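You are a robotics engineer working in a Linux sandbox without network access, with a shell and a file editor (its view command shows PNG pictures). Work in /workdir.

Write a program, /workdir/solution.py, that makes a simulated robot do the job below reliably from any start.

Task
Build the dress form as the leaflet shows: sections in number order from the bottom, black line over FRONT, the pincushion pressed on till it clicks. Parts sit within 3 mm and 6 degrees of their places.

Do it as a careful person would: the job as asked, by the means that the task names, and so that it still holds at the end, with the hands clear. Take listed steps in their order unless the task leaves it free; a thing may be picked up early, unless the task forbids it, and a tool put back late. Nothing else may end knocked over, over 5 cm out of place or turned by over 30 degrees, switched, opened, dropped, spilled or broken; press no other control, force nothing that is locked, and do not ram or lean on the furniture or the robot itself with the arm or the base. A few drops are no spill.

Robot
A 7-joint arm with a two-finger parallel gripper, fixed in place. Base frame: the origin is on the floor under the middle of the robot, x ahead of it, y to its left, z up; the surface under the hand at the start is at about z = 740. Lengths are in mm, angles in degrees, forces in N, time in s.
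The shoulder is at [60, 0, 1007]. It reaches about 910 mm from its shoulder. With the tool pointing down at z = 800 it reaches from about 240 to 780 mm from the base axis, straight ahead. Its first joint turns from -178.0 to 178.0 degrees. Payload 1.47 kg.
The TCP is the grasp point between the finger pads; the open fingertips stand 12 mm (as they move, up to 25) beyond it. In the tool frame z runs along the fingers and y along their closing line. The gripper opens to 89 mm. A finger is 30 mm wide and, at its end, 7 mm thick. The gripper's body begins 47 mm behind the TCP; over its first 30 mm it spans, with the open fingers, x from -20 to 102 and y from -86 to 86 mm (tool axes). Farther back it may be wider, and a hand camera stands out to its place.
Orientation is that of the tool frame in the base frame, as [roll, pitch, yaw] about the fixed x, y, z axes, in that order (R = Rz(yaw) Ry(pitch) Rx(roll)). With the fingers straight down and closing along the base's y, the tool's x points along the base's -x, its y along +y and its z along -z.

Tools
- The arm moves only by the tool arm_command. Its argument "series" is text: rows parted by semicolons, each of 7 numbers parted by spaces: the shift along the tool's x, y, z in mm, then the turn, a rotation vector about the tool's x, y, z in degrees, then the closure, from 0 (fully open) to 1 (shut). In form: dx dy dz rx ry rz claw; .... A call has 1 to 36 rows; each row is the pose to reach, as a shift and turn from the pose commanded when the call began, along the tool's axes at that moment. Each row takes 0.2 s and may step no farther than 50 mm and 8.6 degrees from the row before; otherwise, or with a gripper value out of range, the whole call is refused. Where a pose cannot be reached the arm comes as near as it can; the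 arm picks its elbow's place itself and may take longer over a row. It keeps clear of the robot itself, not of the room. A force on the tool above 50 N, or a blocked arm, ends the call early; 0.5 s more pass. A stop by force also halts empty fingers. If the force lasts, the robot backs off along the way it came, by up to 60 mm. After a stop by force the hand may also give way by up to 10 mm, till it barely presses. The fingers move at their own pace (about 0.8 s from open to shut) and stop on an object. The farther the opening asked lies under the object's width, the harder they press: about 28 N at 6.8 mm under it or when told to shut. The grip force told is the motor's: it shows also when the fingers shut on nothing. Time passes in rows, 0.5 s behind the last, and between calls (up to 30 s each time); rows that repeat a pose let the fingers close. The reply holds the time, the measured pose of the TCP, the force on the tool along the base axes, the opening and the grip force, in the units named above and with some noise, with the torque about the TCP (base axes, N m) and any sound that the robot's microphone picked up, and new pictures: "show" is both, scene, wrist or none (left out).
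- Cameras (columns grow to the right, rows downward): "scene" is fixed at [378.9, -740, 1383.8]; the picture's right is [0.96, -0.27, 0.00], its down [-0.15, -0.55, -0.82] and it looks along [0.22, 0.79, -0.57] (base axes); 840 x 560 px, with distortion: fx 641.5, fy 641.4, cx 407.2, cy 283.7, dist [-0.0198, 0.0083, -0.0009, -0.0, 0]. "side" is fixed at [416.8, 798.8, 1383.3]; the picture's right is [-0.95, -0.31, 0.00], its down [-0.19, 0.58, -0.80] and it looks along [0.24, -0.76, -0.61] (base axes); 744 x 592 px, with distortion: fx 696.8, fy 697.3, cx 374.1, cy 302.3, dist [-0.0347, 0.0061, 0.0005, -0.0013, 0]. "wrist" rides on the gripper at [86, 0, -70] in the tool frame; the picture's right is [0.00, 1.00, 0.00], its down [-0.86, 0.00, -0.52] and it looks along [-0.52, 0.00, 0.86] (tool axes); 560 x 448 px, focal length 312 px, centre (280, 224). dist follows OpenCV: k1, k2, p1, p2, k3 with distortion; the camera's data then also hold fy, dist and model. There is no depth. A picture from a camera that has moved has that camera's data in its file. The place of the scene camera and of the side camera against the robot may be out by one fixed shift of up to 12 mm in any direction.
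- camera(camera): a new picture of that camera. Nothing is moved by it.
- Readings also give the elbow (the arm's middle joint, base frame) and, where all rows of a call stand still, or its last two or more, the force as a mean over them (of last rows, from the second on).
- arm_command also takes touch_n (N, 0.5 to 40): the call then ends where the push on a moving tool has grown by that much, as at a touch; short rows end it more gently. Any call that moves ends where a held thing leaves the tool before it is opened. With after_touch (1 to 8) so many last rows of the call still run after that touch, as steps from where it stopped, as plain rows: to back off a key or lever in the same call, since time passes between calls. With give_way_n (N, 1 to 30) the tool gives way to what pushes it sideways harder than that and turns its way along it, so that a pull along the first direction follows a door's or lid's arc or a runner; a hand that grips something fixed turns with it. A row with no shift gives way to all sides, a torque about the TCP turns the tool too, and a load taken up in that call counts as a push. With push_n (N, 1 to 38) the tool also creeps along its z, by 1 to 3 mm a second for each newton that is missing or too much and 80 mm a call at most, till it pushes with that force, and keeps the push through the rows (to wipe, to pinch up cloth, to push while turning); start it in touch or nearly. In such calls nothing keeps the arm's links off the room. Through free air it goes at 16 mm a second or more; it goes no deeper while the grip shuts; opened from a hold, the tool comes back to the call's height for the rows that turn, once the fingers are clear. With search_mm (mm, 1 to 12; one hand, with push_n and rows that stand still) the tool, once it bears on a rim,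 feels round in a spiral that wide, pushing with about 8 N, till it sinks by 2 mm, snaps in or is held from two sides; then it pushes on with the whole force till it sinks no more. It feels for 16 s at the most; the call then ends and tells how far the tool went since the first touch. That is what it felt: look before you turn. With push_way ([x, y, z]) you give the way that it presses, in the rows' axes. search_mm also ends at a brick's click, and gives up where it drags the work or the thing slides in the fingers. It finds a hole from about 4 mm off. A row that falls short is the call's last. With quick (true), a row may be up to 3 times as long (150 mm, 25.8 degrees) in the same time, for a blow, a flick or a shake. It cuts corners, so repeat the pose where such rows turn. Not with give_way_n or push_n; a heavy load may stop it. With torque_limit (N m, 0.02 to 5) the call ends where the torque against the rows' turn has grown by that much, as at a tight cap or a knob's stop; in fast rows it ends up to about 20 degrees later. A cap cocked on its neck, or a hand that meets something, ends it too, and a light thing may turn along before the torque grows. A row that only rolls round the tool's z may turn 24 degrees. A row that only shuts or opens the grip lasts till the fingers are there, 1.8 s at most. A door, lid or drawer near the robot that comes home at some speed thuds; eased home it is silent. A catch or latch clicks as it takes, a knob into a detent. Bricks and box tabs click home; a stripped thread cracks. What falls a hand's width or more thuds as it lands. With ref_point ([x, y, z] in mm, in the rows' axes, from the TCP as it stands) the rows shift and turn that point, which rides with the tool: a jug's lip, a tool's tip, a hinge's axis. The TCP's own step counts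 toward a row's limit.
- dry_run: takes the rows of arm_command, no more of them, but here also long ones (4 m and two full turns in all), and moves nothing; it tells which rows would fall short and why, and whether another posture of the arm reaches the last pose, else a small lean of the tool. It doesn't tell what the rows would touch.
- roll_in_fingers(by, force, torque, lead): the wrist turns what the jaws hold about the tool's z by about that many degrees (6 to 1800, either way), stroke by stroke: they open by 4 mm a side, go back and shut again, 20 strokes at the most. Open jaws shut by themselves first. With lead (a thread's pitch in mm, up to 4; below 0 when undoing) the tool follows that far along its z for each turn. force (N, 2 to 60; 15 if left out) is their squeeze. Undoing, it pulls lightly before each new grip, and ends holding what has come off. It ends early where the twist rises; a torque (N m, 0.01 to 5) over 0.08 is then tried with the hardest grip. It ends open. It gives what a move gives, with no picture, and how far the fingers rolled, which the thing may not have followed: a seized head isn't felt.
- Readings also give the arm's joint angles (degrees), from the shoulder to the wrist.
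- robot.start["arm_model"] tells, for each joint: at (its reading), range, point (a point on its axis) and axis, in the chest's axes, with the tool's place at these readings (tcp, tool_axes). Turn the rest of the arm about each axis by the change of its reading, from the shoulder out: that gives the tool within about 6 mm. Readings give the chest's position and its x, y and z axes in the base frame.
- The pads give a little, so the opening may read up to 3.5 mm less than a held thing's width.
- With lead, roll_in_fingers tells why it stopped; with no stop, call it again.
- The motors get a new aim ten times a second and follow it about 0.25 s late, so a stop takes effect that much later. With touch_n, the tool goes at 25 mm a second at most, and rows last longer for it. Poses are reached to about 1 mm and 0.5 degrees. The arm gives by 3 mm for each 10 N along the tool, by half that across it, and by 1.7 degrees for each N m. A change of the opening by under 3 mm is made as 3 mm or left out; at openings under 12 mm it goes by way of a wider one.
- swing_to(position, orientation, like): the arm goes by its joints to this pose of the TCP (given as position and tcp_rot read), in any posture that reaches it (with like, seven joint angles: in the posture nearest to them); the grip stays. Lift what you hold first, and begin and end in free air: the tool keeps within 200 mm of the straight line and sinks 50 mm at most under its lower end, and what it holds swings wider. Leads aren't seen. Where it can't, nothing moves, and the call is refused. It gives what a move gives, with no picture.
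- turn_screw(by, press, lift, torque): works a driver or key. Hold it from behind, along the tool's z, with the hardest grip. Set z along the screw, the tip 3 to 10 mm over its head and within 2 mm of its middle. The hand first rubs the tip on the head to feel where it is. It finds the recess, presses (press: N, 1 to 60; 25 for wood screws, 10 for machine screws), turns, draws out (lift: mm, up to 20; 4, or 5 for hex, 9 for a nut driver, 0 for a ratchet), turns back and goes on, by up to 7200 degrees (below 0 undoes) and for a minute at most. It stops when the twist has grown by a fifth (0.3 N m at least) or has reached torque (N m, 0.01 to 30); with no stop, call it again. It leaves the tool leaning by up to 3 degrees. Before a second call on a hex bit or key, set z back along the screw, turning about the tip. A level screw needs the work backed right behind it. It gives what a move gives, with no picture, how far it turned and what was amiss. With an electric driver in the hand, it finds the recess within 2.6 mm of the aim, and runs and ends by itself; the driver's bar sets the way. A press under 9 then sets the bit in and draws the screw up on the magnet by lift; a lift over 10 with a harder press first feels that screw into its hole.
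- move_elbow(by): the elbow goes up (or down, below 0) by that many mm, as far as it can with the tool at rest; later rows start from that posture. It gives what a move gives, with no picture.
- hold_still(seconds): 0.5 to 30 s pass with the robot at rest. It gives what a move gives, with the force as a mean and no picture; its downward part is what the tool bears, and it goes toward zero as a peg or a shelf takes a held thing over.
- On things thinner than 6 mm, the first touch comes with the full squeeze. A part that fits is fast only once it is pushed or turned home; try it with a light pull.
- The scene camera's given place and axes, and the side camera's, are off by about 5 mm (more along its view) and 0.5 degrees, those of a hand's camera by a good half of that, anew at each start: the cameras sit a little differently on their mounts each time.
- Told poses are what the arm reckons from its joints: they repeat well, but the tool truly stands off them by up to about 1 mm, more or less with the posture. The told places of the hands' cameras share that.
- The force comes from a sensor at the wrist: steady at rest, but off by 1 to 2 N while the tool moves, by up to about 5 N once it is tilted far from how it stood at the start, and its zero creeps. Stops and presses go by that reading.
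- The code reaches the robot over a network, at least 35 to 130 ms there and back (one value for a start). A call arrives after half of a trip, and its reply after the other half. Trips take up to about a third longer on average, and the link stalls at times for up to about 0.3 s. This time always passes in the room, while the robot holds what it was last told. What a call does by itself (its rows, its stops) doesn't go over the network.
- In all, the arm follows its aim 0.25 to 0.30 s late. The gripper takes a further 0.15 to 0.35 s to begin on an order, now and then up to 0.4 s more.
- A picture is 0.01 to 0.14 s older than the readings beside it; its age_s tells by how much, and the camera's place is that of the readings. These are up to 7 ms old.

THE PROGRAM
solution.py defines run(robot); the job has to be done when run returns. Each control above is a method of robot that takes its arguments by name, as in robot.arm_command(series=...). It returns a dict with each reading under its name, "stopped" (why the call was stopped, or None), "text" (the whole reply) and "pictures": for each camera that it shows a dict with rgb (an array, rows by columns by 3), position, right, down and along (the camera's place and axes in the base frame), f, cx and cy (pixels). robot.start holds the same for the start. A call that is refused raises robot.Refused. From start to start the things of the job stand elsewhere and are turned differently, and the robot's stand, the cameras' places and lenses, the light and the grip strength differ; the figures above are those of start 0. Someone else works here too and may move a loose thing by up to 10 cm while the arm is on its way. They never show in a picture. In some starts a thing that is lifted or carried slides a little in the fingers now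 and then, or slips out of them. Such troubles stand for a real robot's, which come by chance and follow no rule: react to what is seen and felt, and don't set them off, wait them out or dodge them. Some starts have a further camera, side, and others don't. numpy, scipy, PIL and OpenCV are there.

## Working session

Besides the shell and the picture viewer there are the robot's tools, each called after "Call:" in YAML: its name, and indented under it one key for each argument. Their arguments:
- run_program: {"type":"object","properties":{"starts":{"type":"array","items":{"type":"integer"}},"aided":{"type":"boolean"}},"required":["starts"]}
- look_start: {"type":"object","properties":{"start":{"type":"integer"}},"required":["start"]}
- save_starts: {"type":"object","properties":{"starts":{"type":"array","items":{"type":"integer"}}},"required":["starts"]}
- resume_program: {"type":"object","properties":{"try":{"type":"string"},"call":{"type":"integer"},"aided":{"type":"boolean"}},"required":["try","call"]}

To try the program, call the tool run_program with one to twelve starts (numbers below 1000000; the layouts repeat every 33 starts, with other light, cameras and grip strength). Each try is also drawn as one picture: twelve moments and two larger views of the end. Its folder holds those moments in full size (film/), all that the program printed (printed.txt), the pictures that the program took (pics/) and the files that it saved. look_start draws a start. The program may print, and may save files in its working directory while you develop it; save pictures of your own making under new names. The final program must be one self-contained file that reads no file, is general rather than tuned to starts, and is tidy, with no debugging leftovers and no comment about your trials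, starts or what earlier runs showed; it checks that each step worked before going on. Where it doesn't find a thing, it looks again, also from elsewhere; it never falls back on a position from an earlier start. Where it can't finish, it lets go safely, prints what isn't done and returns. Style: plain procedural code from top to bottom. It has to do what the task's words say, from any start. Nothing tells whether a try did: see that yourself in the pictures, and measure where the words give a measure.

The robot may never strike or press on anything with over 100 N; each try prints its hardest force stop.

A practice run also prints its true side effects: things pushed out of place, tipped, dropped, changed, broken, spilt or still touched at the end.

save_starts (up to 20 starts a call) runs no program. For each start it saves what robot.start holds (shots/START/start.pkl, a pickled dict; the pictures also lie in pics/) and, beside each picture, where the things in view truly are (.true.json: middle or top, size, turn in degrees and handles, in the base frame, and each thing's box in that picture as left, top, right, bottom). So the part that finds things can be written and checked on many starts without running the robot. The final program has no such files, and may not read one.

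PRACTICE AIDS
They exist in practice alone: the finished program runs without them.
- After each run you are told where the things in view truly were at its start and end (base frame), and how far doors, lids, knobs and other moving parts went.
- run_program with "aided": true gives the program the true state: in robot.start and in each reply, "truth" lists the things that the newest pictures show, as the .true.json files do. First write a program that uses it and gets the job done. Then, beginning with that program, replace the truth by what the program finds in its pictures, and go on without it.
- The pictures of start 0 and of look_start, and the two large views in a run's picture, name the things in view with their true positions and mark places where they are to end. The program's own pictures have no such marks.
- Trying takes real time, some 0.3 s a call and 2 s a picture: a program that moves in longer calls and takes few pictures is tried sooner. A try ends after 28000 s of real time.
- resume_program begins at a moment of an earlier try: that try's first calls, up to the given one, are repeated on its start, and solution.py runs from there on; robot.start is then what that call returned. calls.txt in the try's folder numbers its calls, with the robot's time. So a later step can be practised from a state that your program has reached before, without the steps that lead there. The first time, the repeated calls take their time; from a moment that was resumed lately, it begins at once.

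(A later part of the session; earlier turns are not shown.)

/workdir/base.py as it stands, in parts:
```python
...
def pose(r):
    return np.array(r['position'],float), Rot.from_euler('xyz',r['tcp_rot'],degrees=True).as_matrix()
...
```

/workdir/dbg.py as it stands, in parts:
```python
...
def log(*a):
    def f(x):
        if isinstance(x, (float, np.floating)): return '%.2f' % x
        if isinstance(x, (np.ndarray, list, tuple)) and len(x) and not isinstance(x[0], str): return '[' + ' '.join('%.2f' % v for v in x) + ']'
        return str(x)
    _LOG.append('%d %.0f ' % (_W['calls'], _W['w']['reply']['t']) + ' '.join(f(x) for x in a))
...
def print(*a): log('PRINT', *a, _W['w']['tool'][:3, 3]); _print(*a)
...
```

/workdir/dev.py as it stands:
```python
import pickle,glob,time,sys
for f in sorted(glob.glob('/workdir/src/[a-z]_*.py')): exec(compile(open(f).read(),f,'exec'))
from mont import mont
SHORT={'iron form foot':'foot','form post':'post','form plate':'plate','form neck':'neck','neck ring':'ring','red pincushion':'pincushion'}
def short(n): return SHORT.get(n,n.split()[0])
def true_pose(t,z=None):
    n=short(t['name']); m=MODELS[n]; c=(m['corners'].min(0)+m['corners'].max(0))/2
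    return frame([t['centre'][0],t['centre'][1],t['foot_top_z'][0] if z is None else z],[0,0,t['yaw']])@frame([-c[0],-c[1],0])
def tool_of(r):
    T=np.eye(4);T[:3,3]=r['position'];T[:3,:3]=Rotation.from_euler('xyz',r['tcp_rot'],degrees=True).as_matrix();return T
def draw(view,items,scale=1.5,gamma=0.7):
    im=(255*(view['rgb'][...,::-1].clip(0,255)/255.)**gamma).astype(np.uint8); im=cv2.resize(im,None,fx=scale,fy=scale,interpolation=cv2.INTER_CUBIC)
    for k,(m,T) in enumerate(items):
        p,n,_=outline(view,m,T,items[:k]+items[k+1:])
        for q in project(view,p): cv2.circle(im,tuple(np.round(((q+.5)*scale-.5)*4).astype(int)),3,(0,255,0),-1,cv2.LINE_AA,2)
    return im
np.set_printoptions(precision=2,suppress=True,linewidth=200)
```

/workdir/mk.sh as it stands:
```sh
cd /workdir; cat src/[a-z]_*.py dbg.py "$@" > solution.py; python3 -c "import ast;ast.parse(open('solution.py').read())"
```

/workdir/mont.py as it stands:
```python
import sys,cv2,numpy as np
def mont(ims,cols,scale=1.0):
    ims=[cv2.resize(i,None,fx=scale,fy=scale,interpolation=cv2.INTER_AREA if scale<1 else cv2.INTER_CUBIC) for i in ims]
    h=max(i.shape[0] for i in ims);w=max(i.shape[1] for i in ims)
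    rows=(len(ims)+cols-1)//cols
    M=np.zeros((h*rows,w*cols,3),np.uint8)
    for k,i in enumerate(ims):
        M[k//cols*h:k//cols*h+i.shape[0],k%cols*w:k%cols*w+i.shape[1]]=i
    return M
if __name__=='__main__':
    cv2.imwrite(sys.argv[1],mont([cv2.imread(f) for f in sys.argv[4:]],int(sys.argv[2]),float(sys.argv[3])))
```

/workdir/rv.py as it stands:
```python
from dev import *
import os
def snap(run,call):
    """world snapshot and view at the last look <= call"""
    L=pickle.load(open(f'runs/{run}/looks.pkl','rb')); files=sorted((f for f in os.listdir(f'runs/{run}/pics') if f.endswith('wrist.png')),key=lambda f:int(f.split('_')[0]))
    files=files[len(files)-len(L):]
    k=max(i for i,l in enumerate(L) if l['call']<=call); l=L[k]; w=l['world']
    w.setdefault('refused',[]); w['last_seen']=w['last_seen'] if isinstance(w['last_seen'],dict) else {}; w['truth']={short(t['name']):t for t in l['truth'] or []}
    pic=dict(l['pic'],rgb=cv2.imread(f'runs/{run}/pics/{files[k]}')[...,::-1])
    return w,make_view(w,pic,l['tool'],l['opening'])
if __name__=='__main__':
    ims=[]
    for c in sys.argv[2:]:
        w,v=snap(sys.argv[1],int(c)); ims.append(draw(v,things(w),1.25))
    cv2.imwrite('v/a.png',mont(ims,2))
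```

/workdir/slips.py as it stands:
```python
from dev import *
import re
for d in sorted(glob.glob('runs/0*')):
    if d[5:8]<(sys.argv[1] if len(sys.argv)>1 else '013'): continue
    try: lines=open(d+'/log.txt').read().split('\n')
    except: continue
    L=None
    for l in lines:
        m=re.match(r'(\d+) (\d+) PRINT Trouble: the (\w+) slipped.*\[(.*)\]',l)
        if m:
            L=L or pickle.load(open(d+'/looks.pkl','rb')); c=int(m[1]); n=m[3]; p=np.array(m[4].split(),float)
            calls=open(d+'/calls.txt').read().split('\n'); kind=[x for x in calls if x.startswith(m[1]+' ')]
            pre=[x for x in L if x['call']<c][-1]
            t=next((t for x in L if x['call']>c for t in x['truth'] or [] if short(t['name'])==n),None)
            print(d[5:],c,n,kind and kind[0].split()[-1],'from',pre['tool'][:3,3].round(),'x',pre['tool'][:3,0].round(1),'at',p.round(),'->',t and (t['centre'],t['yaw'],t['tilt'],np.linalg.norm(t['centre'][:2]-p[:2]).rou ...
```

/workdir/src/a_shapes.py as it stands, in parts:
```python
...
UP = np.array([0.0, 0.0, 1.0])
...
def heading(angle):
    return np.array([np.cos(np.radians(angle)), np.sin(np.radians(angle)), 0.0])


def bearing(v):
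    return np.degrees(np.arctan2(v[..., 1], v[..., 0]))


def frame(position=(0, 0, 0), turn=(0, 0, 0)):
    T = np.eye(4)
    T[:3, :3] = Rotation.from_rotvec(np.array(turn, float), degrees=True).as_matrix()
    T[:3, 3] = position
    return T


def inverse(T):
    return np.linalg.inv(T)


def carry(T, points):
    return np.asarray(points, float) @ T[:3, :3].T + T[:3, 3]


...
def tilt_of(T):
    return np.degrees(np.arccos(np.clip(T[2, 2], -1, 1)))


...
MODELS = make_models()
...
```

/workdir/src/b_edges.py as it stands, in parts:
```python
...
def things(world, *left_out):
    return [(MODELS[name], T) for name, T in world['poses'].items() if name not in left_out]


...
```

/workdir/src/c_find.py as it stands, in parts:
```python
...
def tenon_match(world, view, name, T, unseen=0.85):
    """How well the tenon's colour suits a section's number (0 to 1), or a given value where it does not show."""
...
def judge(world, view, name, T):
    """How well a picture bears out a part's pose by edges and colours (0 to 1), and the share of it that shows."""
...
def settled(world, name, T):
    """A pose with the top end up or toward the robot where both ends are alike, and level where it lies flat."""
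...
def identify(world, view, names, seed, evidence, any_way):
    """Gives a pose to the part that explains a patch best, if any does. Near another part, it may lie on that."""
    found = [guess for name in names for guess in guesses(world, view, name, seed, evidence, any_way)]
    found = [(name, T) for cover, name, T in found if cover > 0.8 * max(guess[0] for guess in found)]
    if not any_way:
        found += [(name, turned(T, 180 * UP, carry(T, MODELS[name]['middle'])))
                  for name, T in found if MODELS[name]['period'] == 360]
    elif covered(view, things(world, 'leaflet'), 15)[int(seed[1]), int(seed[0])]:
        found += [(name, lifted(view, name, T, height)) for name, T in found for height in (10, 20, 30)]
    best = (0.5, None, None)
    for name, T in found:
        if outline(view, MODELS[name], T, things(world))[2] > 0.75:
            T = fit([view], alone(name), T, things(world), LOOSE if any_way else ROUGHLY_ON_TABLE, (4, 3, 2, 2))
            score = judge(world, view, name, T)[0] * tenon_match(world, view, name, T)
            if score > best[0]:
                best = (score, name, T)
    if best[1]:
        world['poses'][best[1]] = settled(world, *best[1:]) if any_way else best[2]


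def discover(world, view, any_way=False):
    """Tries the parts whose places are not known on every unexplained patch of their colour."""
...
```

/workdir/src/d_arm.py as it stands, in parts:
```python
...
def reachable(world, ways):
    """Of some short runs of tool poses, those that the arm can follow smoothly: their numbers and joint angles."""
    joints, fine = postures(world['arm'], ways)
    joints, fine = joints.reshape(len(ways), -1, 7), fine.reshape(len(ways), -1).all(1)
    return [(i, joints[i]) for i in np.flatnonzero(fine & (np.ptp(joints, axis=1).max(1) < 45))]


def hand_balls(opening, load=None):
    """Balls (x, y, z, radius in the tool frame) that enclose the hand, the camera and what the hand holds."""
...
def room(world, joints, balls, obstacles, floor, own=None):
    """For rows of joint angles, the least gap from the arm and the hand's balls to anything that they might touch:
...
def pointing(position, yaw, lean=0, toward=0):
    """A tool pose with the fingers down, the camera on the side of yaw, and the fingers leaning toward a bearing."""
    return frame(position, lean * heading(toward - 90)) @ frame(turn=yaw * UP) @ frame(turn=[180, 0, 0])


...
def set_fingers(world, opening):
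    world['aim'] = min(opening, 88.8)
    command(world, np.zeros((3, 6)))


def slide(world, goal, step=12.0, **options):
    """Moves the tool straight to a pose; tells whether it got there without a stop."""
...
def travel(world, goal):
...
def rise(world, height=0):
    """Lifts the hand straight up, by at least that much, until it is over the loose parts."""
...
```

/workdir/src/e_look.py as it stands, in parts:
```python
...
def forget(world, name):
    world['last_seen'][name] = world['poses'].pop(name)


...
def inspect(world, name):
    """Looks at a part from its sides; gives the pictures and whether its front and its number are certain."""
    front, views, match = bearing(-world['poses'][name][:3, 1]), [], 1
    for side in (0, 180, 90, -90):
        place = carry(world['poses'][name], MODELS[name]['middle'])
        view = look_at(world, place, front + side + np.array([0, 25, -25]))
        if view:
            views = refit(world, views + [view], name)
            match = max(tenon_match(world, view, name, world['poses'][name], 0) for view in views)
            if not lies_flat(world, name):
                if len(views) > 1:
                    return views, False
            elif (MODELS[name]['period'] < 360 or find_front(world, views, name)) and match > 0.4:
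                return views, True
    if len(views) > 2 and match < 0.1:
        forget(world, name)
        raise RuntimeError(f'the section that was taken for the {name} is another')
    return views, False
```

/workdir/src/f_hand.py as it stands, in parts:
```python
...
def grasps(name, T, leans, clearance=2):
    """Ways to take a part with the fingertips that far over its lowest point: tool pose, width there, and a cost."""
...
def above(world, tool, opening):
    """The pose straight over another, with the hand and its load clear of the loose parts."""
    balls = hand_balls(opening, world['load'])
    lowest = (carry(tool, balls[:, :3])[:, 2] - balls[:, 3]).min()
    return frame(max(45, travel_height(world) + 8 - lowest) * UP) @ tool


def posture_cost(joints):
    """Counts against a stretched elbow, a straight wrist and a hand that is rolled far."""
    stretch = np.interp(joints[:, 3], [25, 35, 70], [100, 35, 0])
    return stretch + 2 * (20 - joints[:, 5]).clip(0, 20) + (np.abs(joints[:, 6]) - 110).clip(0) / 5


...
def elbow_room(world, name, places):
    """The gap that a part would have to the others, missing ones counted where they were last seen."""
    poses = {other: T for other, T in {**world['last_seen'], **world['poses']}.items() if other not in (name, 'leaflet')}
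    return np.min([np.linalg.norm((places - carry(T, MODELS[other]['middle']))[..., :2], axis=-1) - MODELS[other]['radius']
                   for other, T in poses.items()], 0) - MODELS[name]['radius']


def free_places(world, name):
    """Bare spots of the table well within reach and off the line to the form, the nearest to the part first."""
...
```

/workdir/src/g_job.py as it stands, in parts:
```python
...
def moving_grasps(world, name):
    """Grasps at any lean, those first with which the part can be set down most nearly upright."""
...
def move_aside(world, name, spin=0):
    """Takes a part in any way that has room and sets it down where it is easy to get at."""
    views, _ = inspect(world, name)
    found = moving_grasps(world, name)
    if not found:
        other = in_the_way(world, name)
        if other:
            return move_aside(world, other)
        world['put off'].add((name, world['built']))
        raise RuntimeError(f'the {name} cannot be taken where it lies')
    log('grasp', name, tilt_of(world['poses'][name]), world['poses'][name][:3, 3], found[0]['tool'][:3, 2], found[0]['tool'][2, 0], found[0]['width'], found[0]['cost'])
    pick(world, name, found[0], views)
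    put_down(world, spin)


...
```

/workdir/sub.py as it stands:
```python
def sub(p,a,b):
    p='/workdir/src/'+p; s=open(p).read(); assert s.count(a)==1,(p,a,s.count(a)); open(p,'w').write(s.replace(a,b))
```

View /workdir/runs/018_start37/film.png

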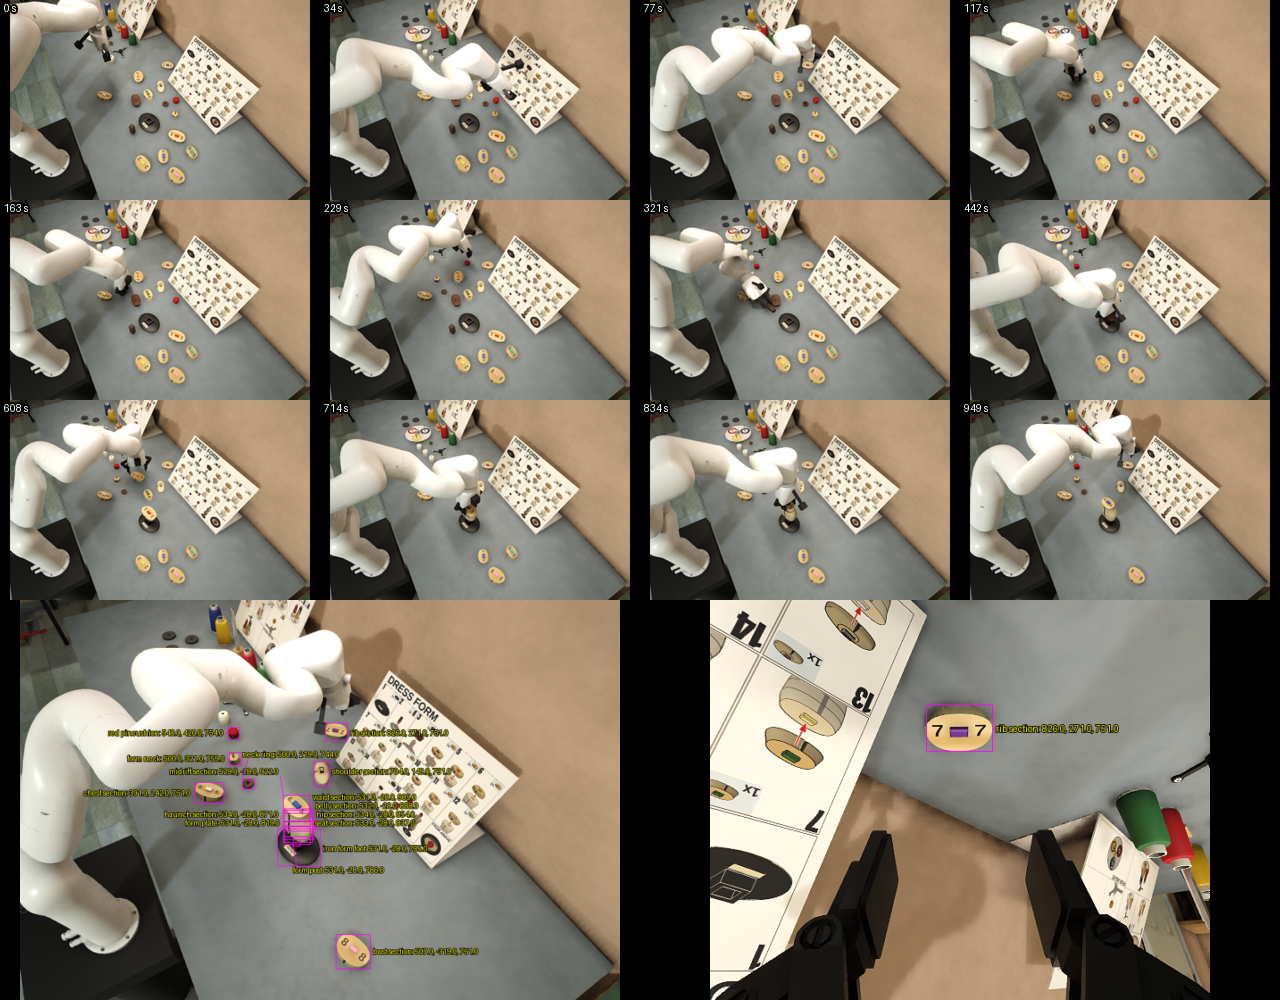

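```bash
cd /workdir; cat > t16.py <<'EOF'
from rv import *
w,v=snap(sys.argv[1],int(sys.argv[2])); name=sys.argv[3]
T=w['poses'][name]; print(T[:3,3],bearing(T[:3,0]),tilt_of(T),'leaflet',w['poses']['leaflet'][:3,3],bearing(w['poses']['leaflet'][:3,0]),w['wall'])
c=grasps(name,T,range(-64,65,4),2); print(len(c))
goals=[(tool,above(w,tool,width+16)) for tool,width,_ in c]
R=reachable(w,goals); print('reachable',len(R))
obst=things(w,name)
for i,j in R:
    tool,width,cost=c[i]; way=np.linspace(*j,4)
    gs={n:room(w,way,hand_balls(min(88.8,width+9)),[(MODELS[n],w['poses'][n])],0,T).min() for n in w['poses'] if n!=name}
    n=min(gs,key=gs.get)
    print(i,'z',tool[:3,2],'x',tool[:3,0],'w %.0f c %.0f'%(width,cost),'free %.0f'%room(w,way,hand_balls(min(88.8,width+9)),[],w['table'],T).min(),n,'%.0f'%gs[n],'J4 %.0f'%j[:,3].min())
EOF
python3 t16.py 018_start37 41 rib | head -50
```

```text
[821.4  266.91 739.89] 137.17246919280046 0.0 leaflet [778.63 -38.59 740.01] 3.126041956748774 953.6303490496069
448
reachable 63
0 z [ 0.61  0.66 -0.44] x [-0.3  -0.32 -0.9 ] w 72 c 79 free -47 leaflet -27 J4 66
1 z [ 0.59  0.64 -0.5 ] x [-0.34 -0.37 -0.87] w 72 c 75 free -39 leaflet -25 J4 65
2 z [ 0.56  0.61 -0.56] x [-0.38 -0.41 -0.83] w 72 c 71 free -32 shoulder -23 J4 64
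3 z [ 0.54  0.58 -0.62] x [-0.42 -0.45 -0.79] w 72 c 67 free -24 leaflet -25 J4 63
4 z [ 0.51  0.55 -0.67] x [-0.45 -0.49 -0.74] w 72 c 63 free -16 leaflet -21 J4 62
5 z [ 0.47  0.51 -0.72] x [-0.49 -0.53 -0.69] w 72 c 59 free -8 leaflet -21 J4 61
6 z [ 0.44  0.47 -0.77] x [-0.52 -0.56 -0.64] w 72 c 55 free -0 leaflet -22 J4 58
7 z [ 0.4   0.43 -0.81] x [-0.55 -0.59 -0.59] w 72 c 51 free 6 leaflet -17 J4 54
8 z [ 0.36  0.39 -0.85] x [-0.58 -0.62 -0.53] w 72 c 47 free 6 leaflet -13 J4 49
9 z [ 0.32  0.34 -0.88] x [-0.6  -0.65 -0.47] w 72 c 43 free 6 leaflet -7 J4 39
56 z [ 0.32  0.34 -0.88] x [0.6  0.65 0.47] w 72 c 43 free 6 leaflet -7 J4 39
57 z [ 0.36  0.39 -0.85] x [0.58 0.62 0.53] w 72 c 47 free 6 leaflet -13 J4 49
58 z [ 0.4   0.43 -0.81] x [0.55 0.59 0.59] w 72 c 51 free 6 leaflet -17 J4 54
59 z [ 0.44  0.47 -0.77] x [0.52 0.56 0.64] w 72 c 55 free 5 leaflet -22 J4 58
60 z [ 0.47  0.51 -0.72] x [0.49 0.53 0.69] w 72 c 59 free 5 leaflet -21 J4 61
61 z [ 0.51  0.55 -0.67] x [0.45 0.49 0.74] w 72 c 63 free 5 leaflet -20 J4 62
62 z [ 0.54  0.58 -0.62] x [0.42 0.45 0.79] w 72 c 67 free 5 leaflet -20 J4 63
63 z [ 0.56  0.61 -0.56] x [0.38 0.41 0.83] w 72 c 71 free 4 leaflet -22 J4 64
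64 z [ 0.59  0.64 -0.5 ] x [0.34 0.37 0.87] w 72 c 75 free 4 leaflet -25 J4 65
65 z [ 0.61  0.66 -0.44] x [0.3  0.32 0.9 ] w 72 c 79 free 4 leaflet -27 J4 66
66 z [ 0.42  0.79 -0.44] x [-0.2  -0.39 -0.9 ] w 72 c 82 free -47 leaflet -46 J4 56
67 z [ 0.4   0.77 -0.5 ] x [-0.23 -0.44 -0.87] w 72 c 78 free -39 leaflet -44 J4 56
68 z [ 0.39  0.73 -0.56] x [-0.26 -0.49 -0.83] w 72 c 75 free -32 leaflet -40 J4 55
69 z [ 0.37  0.7  -0.62] x [-0.29 -0.54 -0.79] w 72 c 71 free -24 leaflet -36 J4 53
70 z [ 0.35  0.66 -0.67] x [-0.31 -0.59 -0.74] w 72 c 67 free -16 leaflet -36 J4 51
71 z [ 0.32  0.61 -0.72] x [-0.34 -0.64 -0.69] w 72 c 63 free -8 leaflet -42 J4 49
72 z [ 0.3   0.57 -0.77] x [-0.36 -0.68 -0.64] w 72 c 59 free -0 leaflet -38 J4 45
73 z [ 0.27  0.52 -0.81] x [-0.38 -0.72 -0.59] w 72 c 55 free 6 leaflet -35 J4 38
124 z [ 0.27  0.52 -0.81] x [0.38 0.72 0.59] w 72 c 55 free 6 leaflet -15 J4 38
125 z [ 0.3   0.57 -0.77] x [0.36 0.68 0.64] w 72 c 59 free 5 leaflet -21 J4 45
126 z [ 0.32  0.61 -0.72] x [0.34 0.64 0.69] w 72 c 63 free 5 leaflet -26 J4 49
127 z [ 0.35  0.66 -0.67] x [0.31 0.59 0.74] w 72 c 67 free 5 leaflet -31 J4 51
128 z [ 0.37  0.7  -0.62] x [0.29 0.54 0.79] w 72 c 71 free 5 leaflet -36 J4 53
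129 z [ 0.39  0.73 -0.56] x [0.26 0.49 0.83] w 72 c 75 free 4 leaflet -40 J4 55
130 z [ 0.4   0.77 -0.5 ] x [0.23 0.44 0.87] w 72 c 78 free 4 leaflet -44 J4 56
131 z [ 0.42  0.79 -0.44] x [0.2  0.39 0.9 ] w 72 c 82 free 4 leaflet -46 J4 56
356 z [ 0.39  0.12 -0.91] x [0.87 0.27 0.41] w 70 c 57 free 6 leaflet 0 J4 42
357 z [ 0.45  0.14 -0.88] x [0.84 0.26 0.47] w 70 c 62 free 6 leaflet 1 J4 53
358 z [ 0.79  0.24 -0.56] x [0.53 0.17 0.83] w 70 c 91 free 4 leaflet -3 J4 76
359 z [ 0.83  0.26 -0.5 ] x [0.48 0.15 0.87] w 70 c 94 free -3 plate -9 J4 76
360 z [ 0.86  0.27 -0.44] x [0.42 0.13 0.9 ] w 70 c 97 free -21 plate -27 J4 75
404 z [ 0.34  0.22 -0.91] x [0.77 0.49 0.41] w 72 c 42 free 6 leaflet -5 J4 39
405 z [ 0.4   0.25 -0.88] x [0.75 0.47 0.47] w 72 c 47 free 6 leaflet -9 J4 51
406 z [ 0.45  0.28 -0.85] x [0.72 0.45 0.53] w 72 c 51 free 6 leaflet -10 J4 56
407 z [ 0.5   0.31 -0.81] x [0.68 0.43 0.59] w 72 c 55 free 6 leaflet -6 J4 62
408 z [ 0.54  0.34 -0.77] x [0.65 0.41 0.64] w 72 c 59 free 5 leaflet -9 J4 65
409 z [ 0.59  0.37 -0.72] x [0.61 0.38 0.69] w 72 c 63 free 5 leaflet -11 J4 66
```

```bash
cd /workdir; cat t13.py; python3 - <<'EOF'
from dev import *
W=pickle.load(open('worlds.pkl','rb')); print(type(W),len(W))
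for k,w in (W.items() if isinstance(W,dict) else enumerate(W)):
    L=w['poses'].get('leaflet'); 
    far=sorted(((np.linalg.norm(T[:2,3]-[60,0]),n) for n,T in w['poses'].items() if n!='leaflet'),reverse=True)[:3]
    print(k,L[:2,3].round(),[(n,round(r),carry(inverse(L),w['poses'][n][:3,3])[:2].round().tolist()) for r,n in far])
EOF
```

```text
from dev import *
W=pickle.load(open('worlds.pkl','rb'))
for s,w in W.items():
    t=time.time(); out=[]
    w=dict(w,poses=dict(w['poses']))
    for name in ORDER[1:]:
        if not ready_in_time(w,name):
            f=moving_grasps(w,name)
            if not f: out.append('NOGRASP:'+name); continue
            g=f[0]; v=dict(w,tool=g['tool'],opening=g['width'],load=(name,inverse(g['tool'])@w['poses'][name]))
            try: r=resting_pose(v,0); w['poses'][name]=r; out.append('%s(%d,c%d,t%d)'%(name,len(f),g['cost'],tilt_of(r)))
            except RuntimeError: out.append('NOPLACE:'+name)
    print(s,' '.join(out),'%.1f'%(time.time()-t))
<class 'dict'> 12
0 [836.  31.] [('neck', 826, [-1.0, -316.0]), ('rib', 800, [-51.0, 308.0]), ('post', 793, [-12.0, -242.0])]
7 [774.  99.] [('post', 818, [83.0, -267.0]), ('rib', 796, [-11.0, 284.0]), ('shoulder', 690, [-64.0, 138.0])]
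10 [784. -43.] [('neck', 833, [48.0, -308.0]), ('bust', 724, [-111.0, -383.0]), ('rib', 685, [-70.0, 202.0])]
11 [786. -72.] [('neck', 799, [-50.0, -342.0]), ('rib', 746, [-9.0, 301.0]), ('waist', 699, [-67.0, -152.0])]
13 [787. -55.] [('rib', 751, [-27.0, 340.0]), ('waist', 684, [-61.0, -91.0]), ('pincushion', 679, [-47.0, 73.0])]
17 [ 788. -121.] [('bust', 755, [-74.0, -255.0]), ('rib', 721, [-24.0, 278.0]), ('neck', 718, [-176.0, -337.0])]
19 [786. -60.] [('ring', 783, [-9.0, 394.0]), ('post', 712, [-30.0, -77.0]), ('rib', 691, [-71.0, 299.0])]
2 [795. 127.] [('rib', 752, [-79.0, 238.0]), ('post', 705, [-79.0, -393.0]), ('shoulder', 682, [-69.0, 19.0])]
3 [838.  72.] [('neck', 823, [35.0, -271.0]), ('rib', 817, [-71.0, 302.0]), ('post', 724, [-66.0, -272.0])]
4 [775. -39.] [('rib', 809, [64.0, 305.0]), ('pincushion', 667, [-45.0, 62.0]), ('shoulder', 661, [-61.0, 193.0])]
5 [785. -72.] [('neck', 751, [-39.0, -235.0]), ('rib', 732, [-30.0, 304.0]), ('waist', 687, [-71.0, -138.0])]
8 [843.  30.] [('neck', 807, [-15.0, -278.0]), ('rib', 796, [-68.0, 321.0]), ('ring', 727, [-95.0, 205.0])]
```

```bash
cd /workdir; for s in 38 39 40 41; do grep -h "DROP rib\|DROP chest" -B3 runs/018_start$s/log.txt | cut -c1-150; echo; done; python3 slips.py 013 | grep -v "^017\|^018" | cut -c1-200
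```

```text
666 967 lined [0.32 -0.77 -2.70] [-0.20 -0.40 -0.40]
670 973 seated midriff 0.74 [0.94 -0.08 0.53] [-0.26 -1.46 -0.10]
690 1002 load rib 0.84 [0.11 0.72 -0.41] [0.05 0.07 0.09]
693 1006 DROP rib [424.00 -51.00 1001.80] near

54 97 load post 0.70 [-0.45 -0.04 0.04] [0.06 0.25 0.31]
59 107 aside rib
63 114 grasp rib 0.01 [808.76 290.45 740.20] [0.58 -0.09 -0.81] 0.59 71.97 72.59
80 138 DROP rib [809.20 290.40 846.00] 

139 240 grasp rib 0.02 [759.06 380.88 740.28] [0.49 0.19 -0.85] 0.53 71.97 55.02
158 266 load rib 0.86 [-0.05 -0.08 0.02] [0.00 -0.16 0.26]
158 266 rest rib [321.32 384.82 740.26] 0.00 32.06
160 270 DROP rib [432.00 456.80 871.40] 

982 1482 lined [0.18 -0.04 0.10] [0.10 1.00 0.30]
986 1488 seated bust 0.91 [0.01 0.55 -0.39] [0.51 0.12 0.11]
1006 1518 load chest 0.94 [0.42 0.76 0.73] [1.28 0.23 0.29]
1007 1521 DROP chest [463.50 42.20 1035.20] near

013_start0 561 shoulder swing_to from [706. 198. 817.] x [0.7 0.7 0. ] at [660.  90. 940.] -> ([614.0, 107.0, 752.0], -95.0, 151, np.float64(49.0))
013_start1 612 ring swing_to from [ 561. -280.  817.] x [ 0.9 -0.3 -0. ] at [ 574. -264.  831.] -> ([565.0, -283.0, 744.0], 158.0, 0, np.float64(22.0))
013_start2 307 belly arm_command from [613. 102. 810.] x [-0.2  1.  -0. ] at [613. 101. 815.] -> ([605.0, 98.0, 751.0], 106.0, 0, np.float64(9.0))
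015_start3 157 ring swing_to from [711. 128. 848.] x [ 1.   0.1 -0. ] at [624. 207. 860.] -> ([681.0, 146.0, 825.0], 177.0, 180, np.float64(84.0))
016_start12 371 belly swing_to from [664.  31. 816.] x [-0.4 -0.9 -0. ] at [610.  -5. 920.] -> ([609.0, -2.0, 751.0], -78.0, 0, np.float64(3.0))
016_start16 57 plate arm_command from [362. 131. 840.] x [ 0.9  0.3 -0.1] at [362. 131. 848.] -> ([160.0, 37.0, 751.0], 90.0, 127, np.float64(223.0))
016_start16 269 neck swing_to from [ 630. -462.  851.] x [ 0.7 -0.6  0.3] at [ 546. -425.  853.] -> ([565.0, -261.0, 754.0], 107.0, 90, np.float64(165.0))
```

```bash
cd /workdir; cat > t17.py <<'EOF'
from dev import *
W=pickle.load(open('worlds.pkl','rb')); w0=W[4]
rng=np.random.default_rng(int(sys.argv[1])); out=[]
for k in range(int(sys.argv[2])):
    name=rng.choice(['rib','rib','bust','post','neck','ring','pincushion'])
    L=frame([rng.uniform(775,845),rng.uniform(-120,125),740],rng.uniform(-4,4)*UP)
    while True:
        side=rng.choice([-1,1]); p=carry(L,[rng.uniform(-60,90),side*(210+MODELS[name]['radius']*(name!='post')+rng.uniform(25,70)+12*(name=='post')),0])
        if np.linalg.norm(p[:2]-[60,0])<840: break
    w=dict(w0,poses={'leaflet':L,'foot':frame([520,0,740]),name:frame(p,rng.uniform(0,360)*UP)},wall=L[0,3]+175,table=740.0,last_seen={},refused=[],load=(),built=1)
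    f=moving_grasps(w,name)
    d=drags(w,name) if not f and 'drags' in globals() else []
    out.append((name,bool(f),len(d)))
    if not f: print(name,p.round(),carry(inverse(L),p).round(),round(np.linalg.norm(p[:2]-[60,0])),round(bearing(w['poses'][name][:3,0])),len(d))
print(len(out),sum(not o[1] for o in out))
EOF
(python3 t17.py 1 120 > o1.txt &  python3 t17.py 2 120 > o2.txt; wait); cat o1.txt o2.txt
```

```text
bust [823. 347. 740.] [  9. 277.   0.] 838 -129 0
bust [856. 258. 740.] [ 64. 277.   0.] 836 33 0
120 2
rib [ 813. -355.  740.] [  30. -296.    0.] 832 25 0
120 1
```

```bash
cd /workdir; cat >> src/f_hand.py <<'EOF'


def drags(world, name):
    """Ways to draw a part toward a bare spot with the shut fingertips on its top: first and last tool pose."""
    corners, spots = carry(world['poses'][name], MODELS[name]['corners']), free_places(world, name)
    top = corners[corners[:, 2] > corners[:, 2].max() - 1].mean(0)
    shifts = [60 * heading(way) for way in range(0, 360, 30)]
    shifts = [shift for shift in shifts
              if elbow_room(world, name, top + np.outer([0.5, 1], shift)).min() > min(5, elbow_room(world, name, top))]
    shifts.sort(key=lambda shift: np.linalg.norm(spots - top - shift, axis=1).min(initial=1e3))
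    balls, ways = hand_balls(0), []
    for shift in shifts[:4]:
        for lean, toward in [(0, 0)] + [(lean, toward) for lean in (15, 25, 35, 45) for toward in (0, 30, -30, 180)]:
            for yaw in range(0, 360, 30):
                tool = pointing([0, 0, 0], yaw, lean, bearing(top) + toward)
                tips = carry(tool, balls[:, :3]) - np.outer(balls[:, 3], UP)
                tool = frame(top - tips[tips[:, 2] < tips[:, 2].min() + 0.5].mean(0)) @ tool
                ways.append((above(world, tool, 0), tool, frame(shift) @ tool))
    found = []
    for i, joints in reachable(world, ways) if ways else ():
        way = np.r_[np.linspace(*joints[:2], 3), np.linspace(*joints[1:], 3)]
        gap = room(world, way, balls, things(world, name), world['table'], world['poses'][name]).min()
        if gap > 4:
            found.append((posture_cost(way).max() + 3 * max(0, 20 - gap) + i / 20, ways[i][1:]))
    return [way for _, way in sorted(found, key=lambda pair: pair[0])]


def drag(world, name, first, last):
    """Draws a part along the table under the fingertips, and leaves it to be found anew."""
    set_fingers(world, 0)
    travel(world, above(world, first, 0))
    touched = not slide(world, frame(-6 * UP) @ first, 3, touch_n=3)
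    level = world['tool'][2, 3] - first[2, 3]
    log('drag', name, first[:3, 3], last[:3, 3], first[:3, 2], touched, level, world['reply']['force'])
    if touched and level < 5:
        slide(world, frame((level - 1) * UP) @ last, 3, touch_n=15)
        log('dragged', world['tool'][:3, 3], world['reply']['force'])
    forget(world, name)
    rise(world, 30)
    set_fingers(world, 88.8)
EOF
python3 - <<'EOF'
from sub import sub
sub('g_job.py',"""            return move_aside(world, other)
        world['put off']""","""            return move_aside(world, other)
        for first, last in drags(world, name)[:1]:
            return drag(world, name, first, last)
        world['put off']""")
EOF
(python3 t17.py 1 120 > o1.txt &  python3 t17.py 2 120 > o2.txt; wait); cat o1.txt o2.txt
python3 - <<'EOF'
from rv import *
for r,c in (('018_start37',41),('018_start39',110),('018_start40',1795)):
    w,v=snap(r,c)
    if 'rib' in w['poses']:
        t=time.time(); d=drags(w,'rib'); print(r,w['poses']['rib'][:3,3],len(d),time.time()-t, d and (d[0][0][:3],d[0][1][:3,3]))
EOF
```

```text
bust [823. 347. 740.] [  9. 277.   0.] 838 -129 110
bust [856. 258. 740.] [ 64. 277.   0.] 836 33 44
120 2
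rib [ 813. -355.  740.] [  30. -296.    0.] 832 25 113
120 1
018_start37 [821.4  266.91 739.89] 155 0.6148061752319336 (array([[  0.72,  -0.06,   0.69, 815.17],
       [  0.06,  -0.99,  -0.15, 267.29],
       [  0.69,   0.15,  -0.71, 790.7 ]]), array([763.21, 297.29, 790.7 ]))
018_start39 [928.87 259.05 764.45] 0 0.23633885383605957 []
018_start40 [ 818.13 -518.15  768.93] 0 0.2925734519958496 []
```

```bash
cd /workdir; python3 - <<'EOF'
from rv import *
L=pickle.load(open('runs/018_start40/looks.pkl','rb'))
prev=None; cs=[]
for l in L:
    T=l['world']['poses'].get('rib'); k=None if T is None else tuple((T[:3,3]/30).round())
    if k!=prev and l['call']>160: print(l['call'],None if T is None else (T[:3,3].round(),tilt_of(T))); cs.append(l['call'])
    prev=k
i=[l['call'] for l in L].index(cs[-1])
w,v0=snap('018_start40',L[i-1]['call']); w,v=snap('018_start40',L[i]['call']); w2,v2=snap('018_start40',1795)
print(judge(w,v0,'rib',w['poses']['rib']),judge(w2,v2,'rib',w2['poses']['rib']))
cv2.imwrite('v/a.png',mont([draw(v0,things(w),1.25),draw(v2,things(w2),1.25)],2))
EOF
```

```text
166 None
1633 (array([ 818., -518.,  769.]), np.float64(63.69126461426235))
(np.float64(0.0707008769484055), np.float64(1.0)) (0.0, 0.0)
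```

View /workdir/v/a.png

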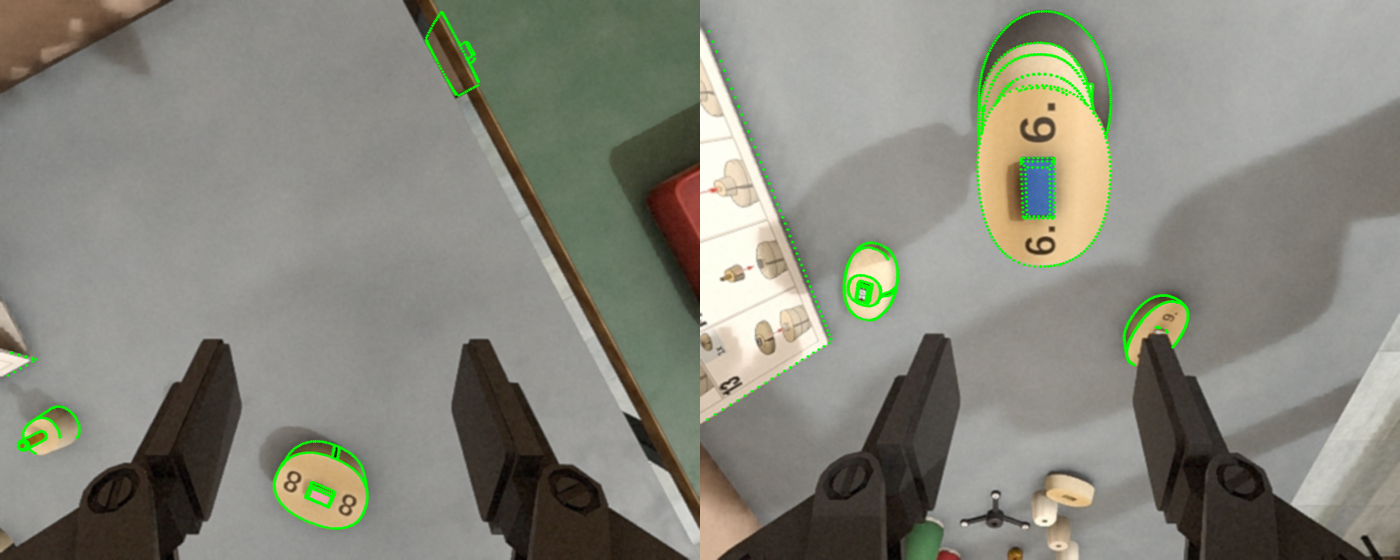

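```bash
cd /workdir; python3 - <<'EOF'
from sub import sub
sub('c_find.py',"""            score = judge(world, view, name, T)[0] * tenon_match(world, view, name, T)
            if score > best[0]:
                best = (score, name, T)
    if best[1]:
        world['poses'][best[1]] = settled(world, *best[1:]) if any_way else best[2]
""","""            score = judge(world, view, name, T)[0] * tenon_match(world, view, name, T)
            if score > best[0] and carry(T, MODELS[name]['corners'])[:, 2].min() > world['table'] - 8:
                best = (score, name, T)
    if best[1]:
        world['poses'][best[1]] = settled(world, *best[1:]) if any_way else best[2]
""")
EOF
python3 - <<'EOF'
from rv import *
w,v=snap('018_start40',1632); 
L=pickle.load(open('runs/018_start40/looks.pkl','rb')); i=[l['call'] for l in L].index(1633)
w,v=snap('018_start40',L[i-1]['call']); 
_s=settled
def settled2(world,name,T): print('low',carry(T,MODELS[name]['corners'])[:,2].min(),judge(world,v,name,T)); return _s(world,name,T)
import dev; dev.settled=settled2
discover(w,v,True); print('rib' in w['poses'])
EOF
sh mk.sh
```

```text
low 736.5607866864352 (np.float64(0.5923845118961737), np.float64(1.0))
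True
```

```bash
cd /workdir; python3 - <<'EOF'
from rv import *
L=pickle.load(open('runs/018_start40/looks.pkl','rb')); print([l['call'] for l in L if l['call']>1630])
EOF
tail -22 runs/018_start40/log.txt | cut -c1-120
```

```text
[1633, 1638, 1650, 1652, 1654, 1671, 1675, 1678, 1687, 1690, 1692, 1707, 1710, 1713, 1730, 1733, 1735, 1752, 1755, 1759, 1771, 1775, 1777, 1794]
1742 3827 mate -0.01 [0.16 -0.08] [-0.10 -0.20 0.70]
1748 3832 lined [0.47 0.30 -0.01] [-0.20 0.30 -0.80]
1752 3838 seated waist 0.74 [0.57 -0.41 0.78] [-0.37 -1.45 -0.00]
1752 3838 aside rib
1752 3838 PRINT Trouble: the rib cannot be taken where it lies [537.50 124.80 974.50]
1771 3866 load midriff 0.85 [-0.41 -0.05 -0.59] [0.17 -0.15 -0.14]
1775 3875 load midriff 0.87 [0.64 0.34 0.26] [-0.38 0.39 0.12]
1775 3875 form waist 0.66 [0.20 0.08] -0.75 [0.05 -0.24] 0.25
1777 3878 load midriff 0.86 [-0.03 -0.03 -0.18] [-0.03 -0.09 -0.17]
1784 3886 mate -0.18 [-0.21 -1.44] [-0.10 0.10 0.90]
1790 3890 lined [0.45 0.80 0.08] [0.00 -0.10 0.00]
1794 3896 seated midriff 0.78 [0.80 -0.29 0.58] [-0.50 -1.45 -0.08]
1794 3896 aside rib
1794 3896 PRINT Trouble: the rib cannot be taken where it lies [537.00 126.50 990.50]
1794 3896 PRINT Trouble: the rib cannot be taken where it lies [537.00 126.50 990.50]
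1794 3896 PRINT Trouble: the rib cannot be taken where it lies [537.00 126.50 990.50]
1794 3896 PRINT Trouble: the rib cannot be taken where it lies [537.00 126.50 990.50]
1794 3896 PRINT Trouble: the rib cannot be taken where it lies [537.00 126.50 990.50]
1794 3896 PRINT Trouble: the rib cannot be taken where it lies [537.00 126.50 990.50]
1794 3896 PRINT Trouble: the rib cannot be taken where it lies [537.00 126.50 990.50]
1794 3896 PRINT Trouble: the rib cannot be taken where it lies [537.00 126.50 990.50]
1795 3914 PRINT Not done: rib, bust, chest, shoulder, neck, ring, pincushion [537.10 126.60 1031.20]
```

```bash
cd /workdir; python3 - <<'EOF'
from sub import sub
sub('c_find.py',""" and carry(T, MODELS[name]['corners'])[:, 2].min() > world['table'] - 8:""",":")
sub('e_look.py',"""    if len(views) > 2 and match < 0.1:
        forget(world, name)
        raise RuntimeError(f'the section that was taken for the {name} is another')
""","""    if not views or (len(views) > 2 and match < 0.1):
        forget(world, name)
        raise RuntimeError(f'a closer look does not confirm the {name}')
""")
EOF
sh mk.sh
```

```text
(no output)
```

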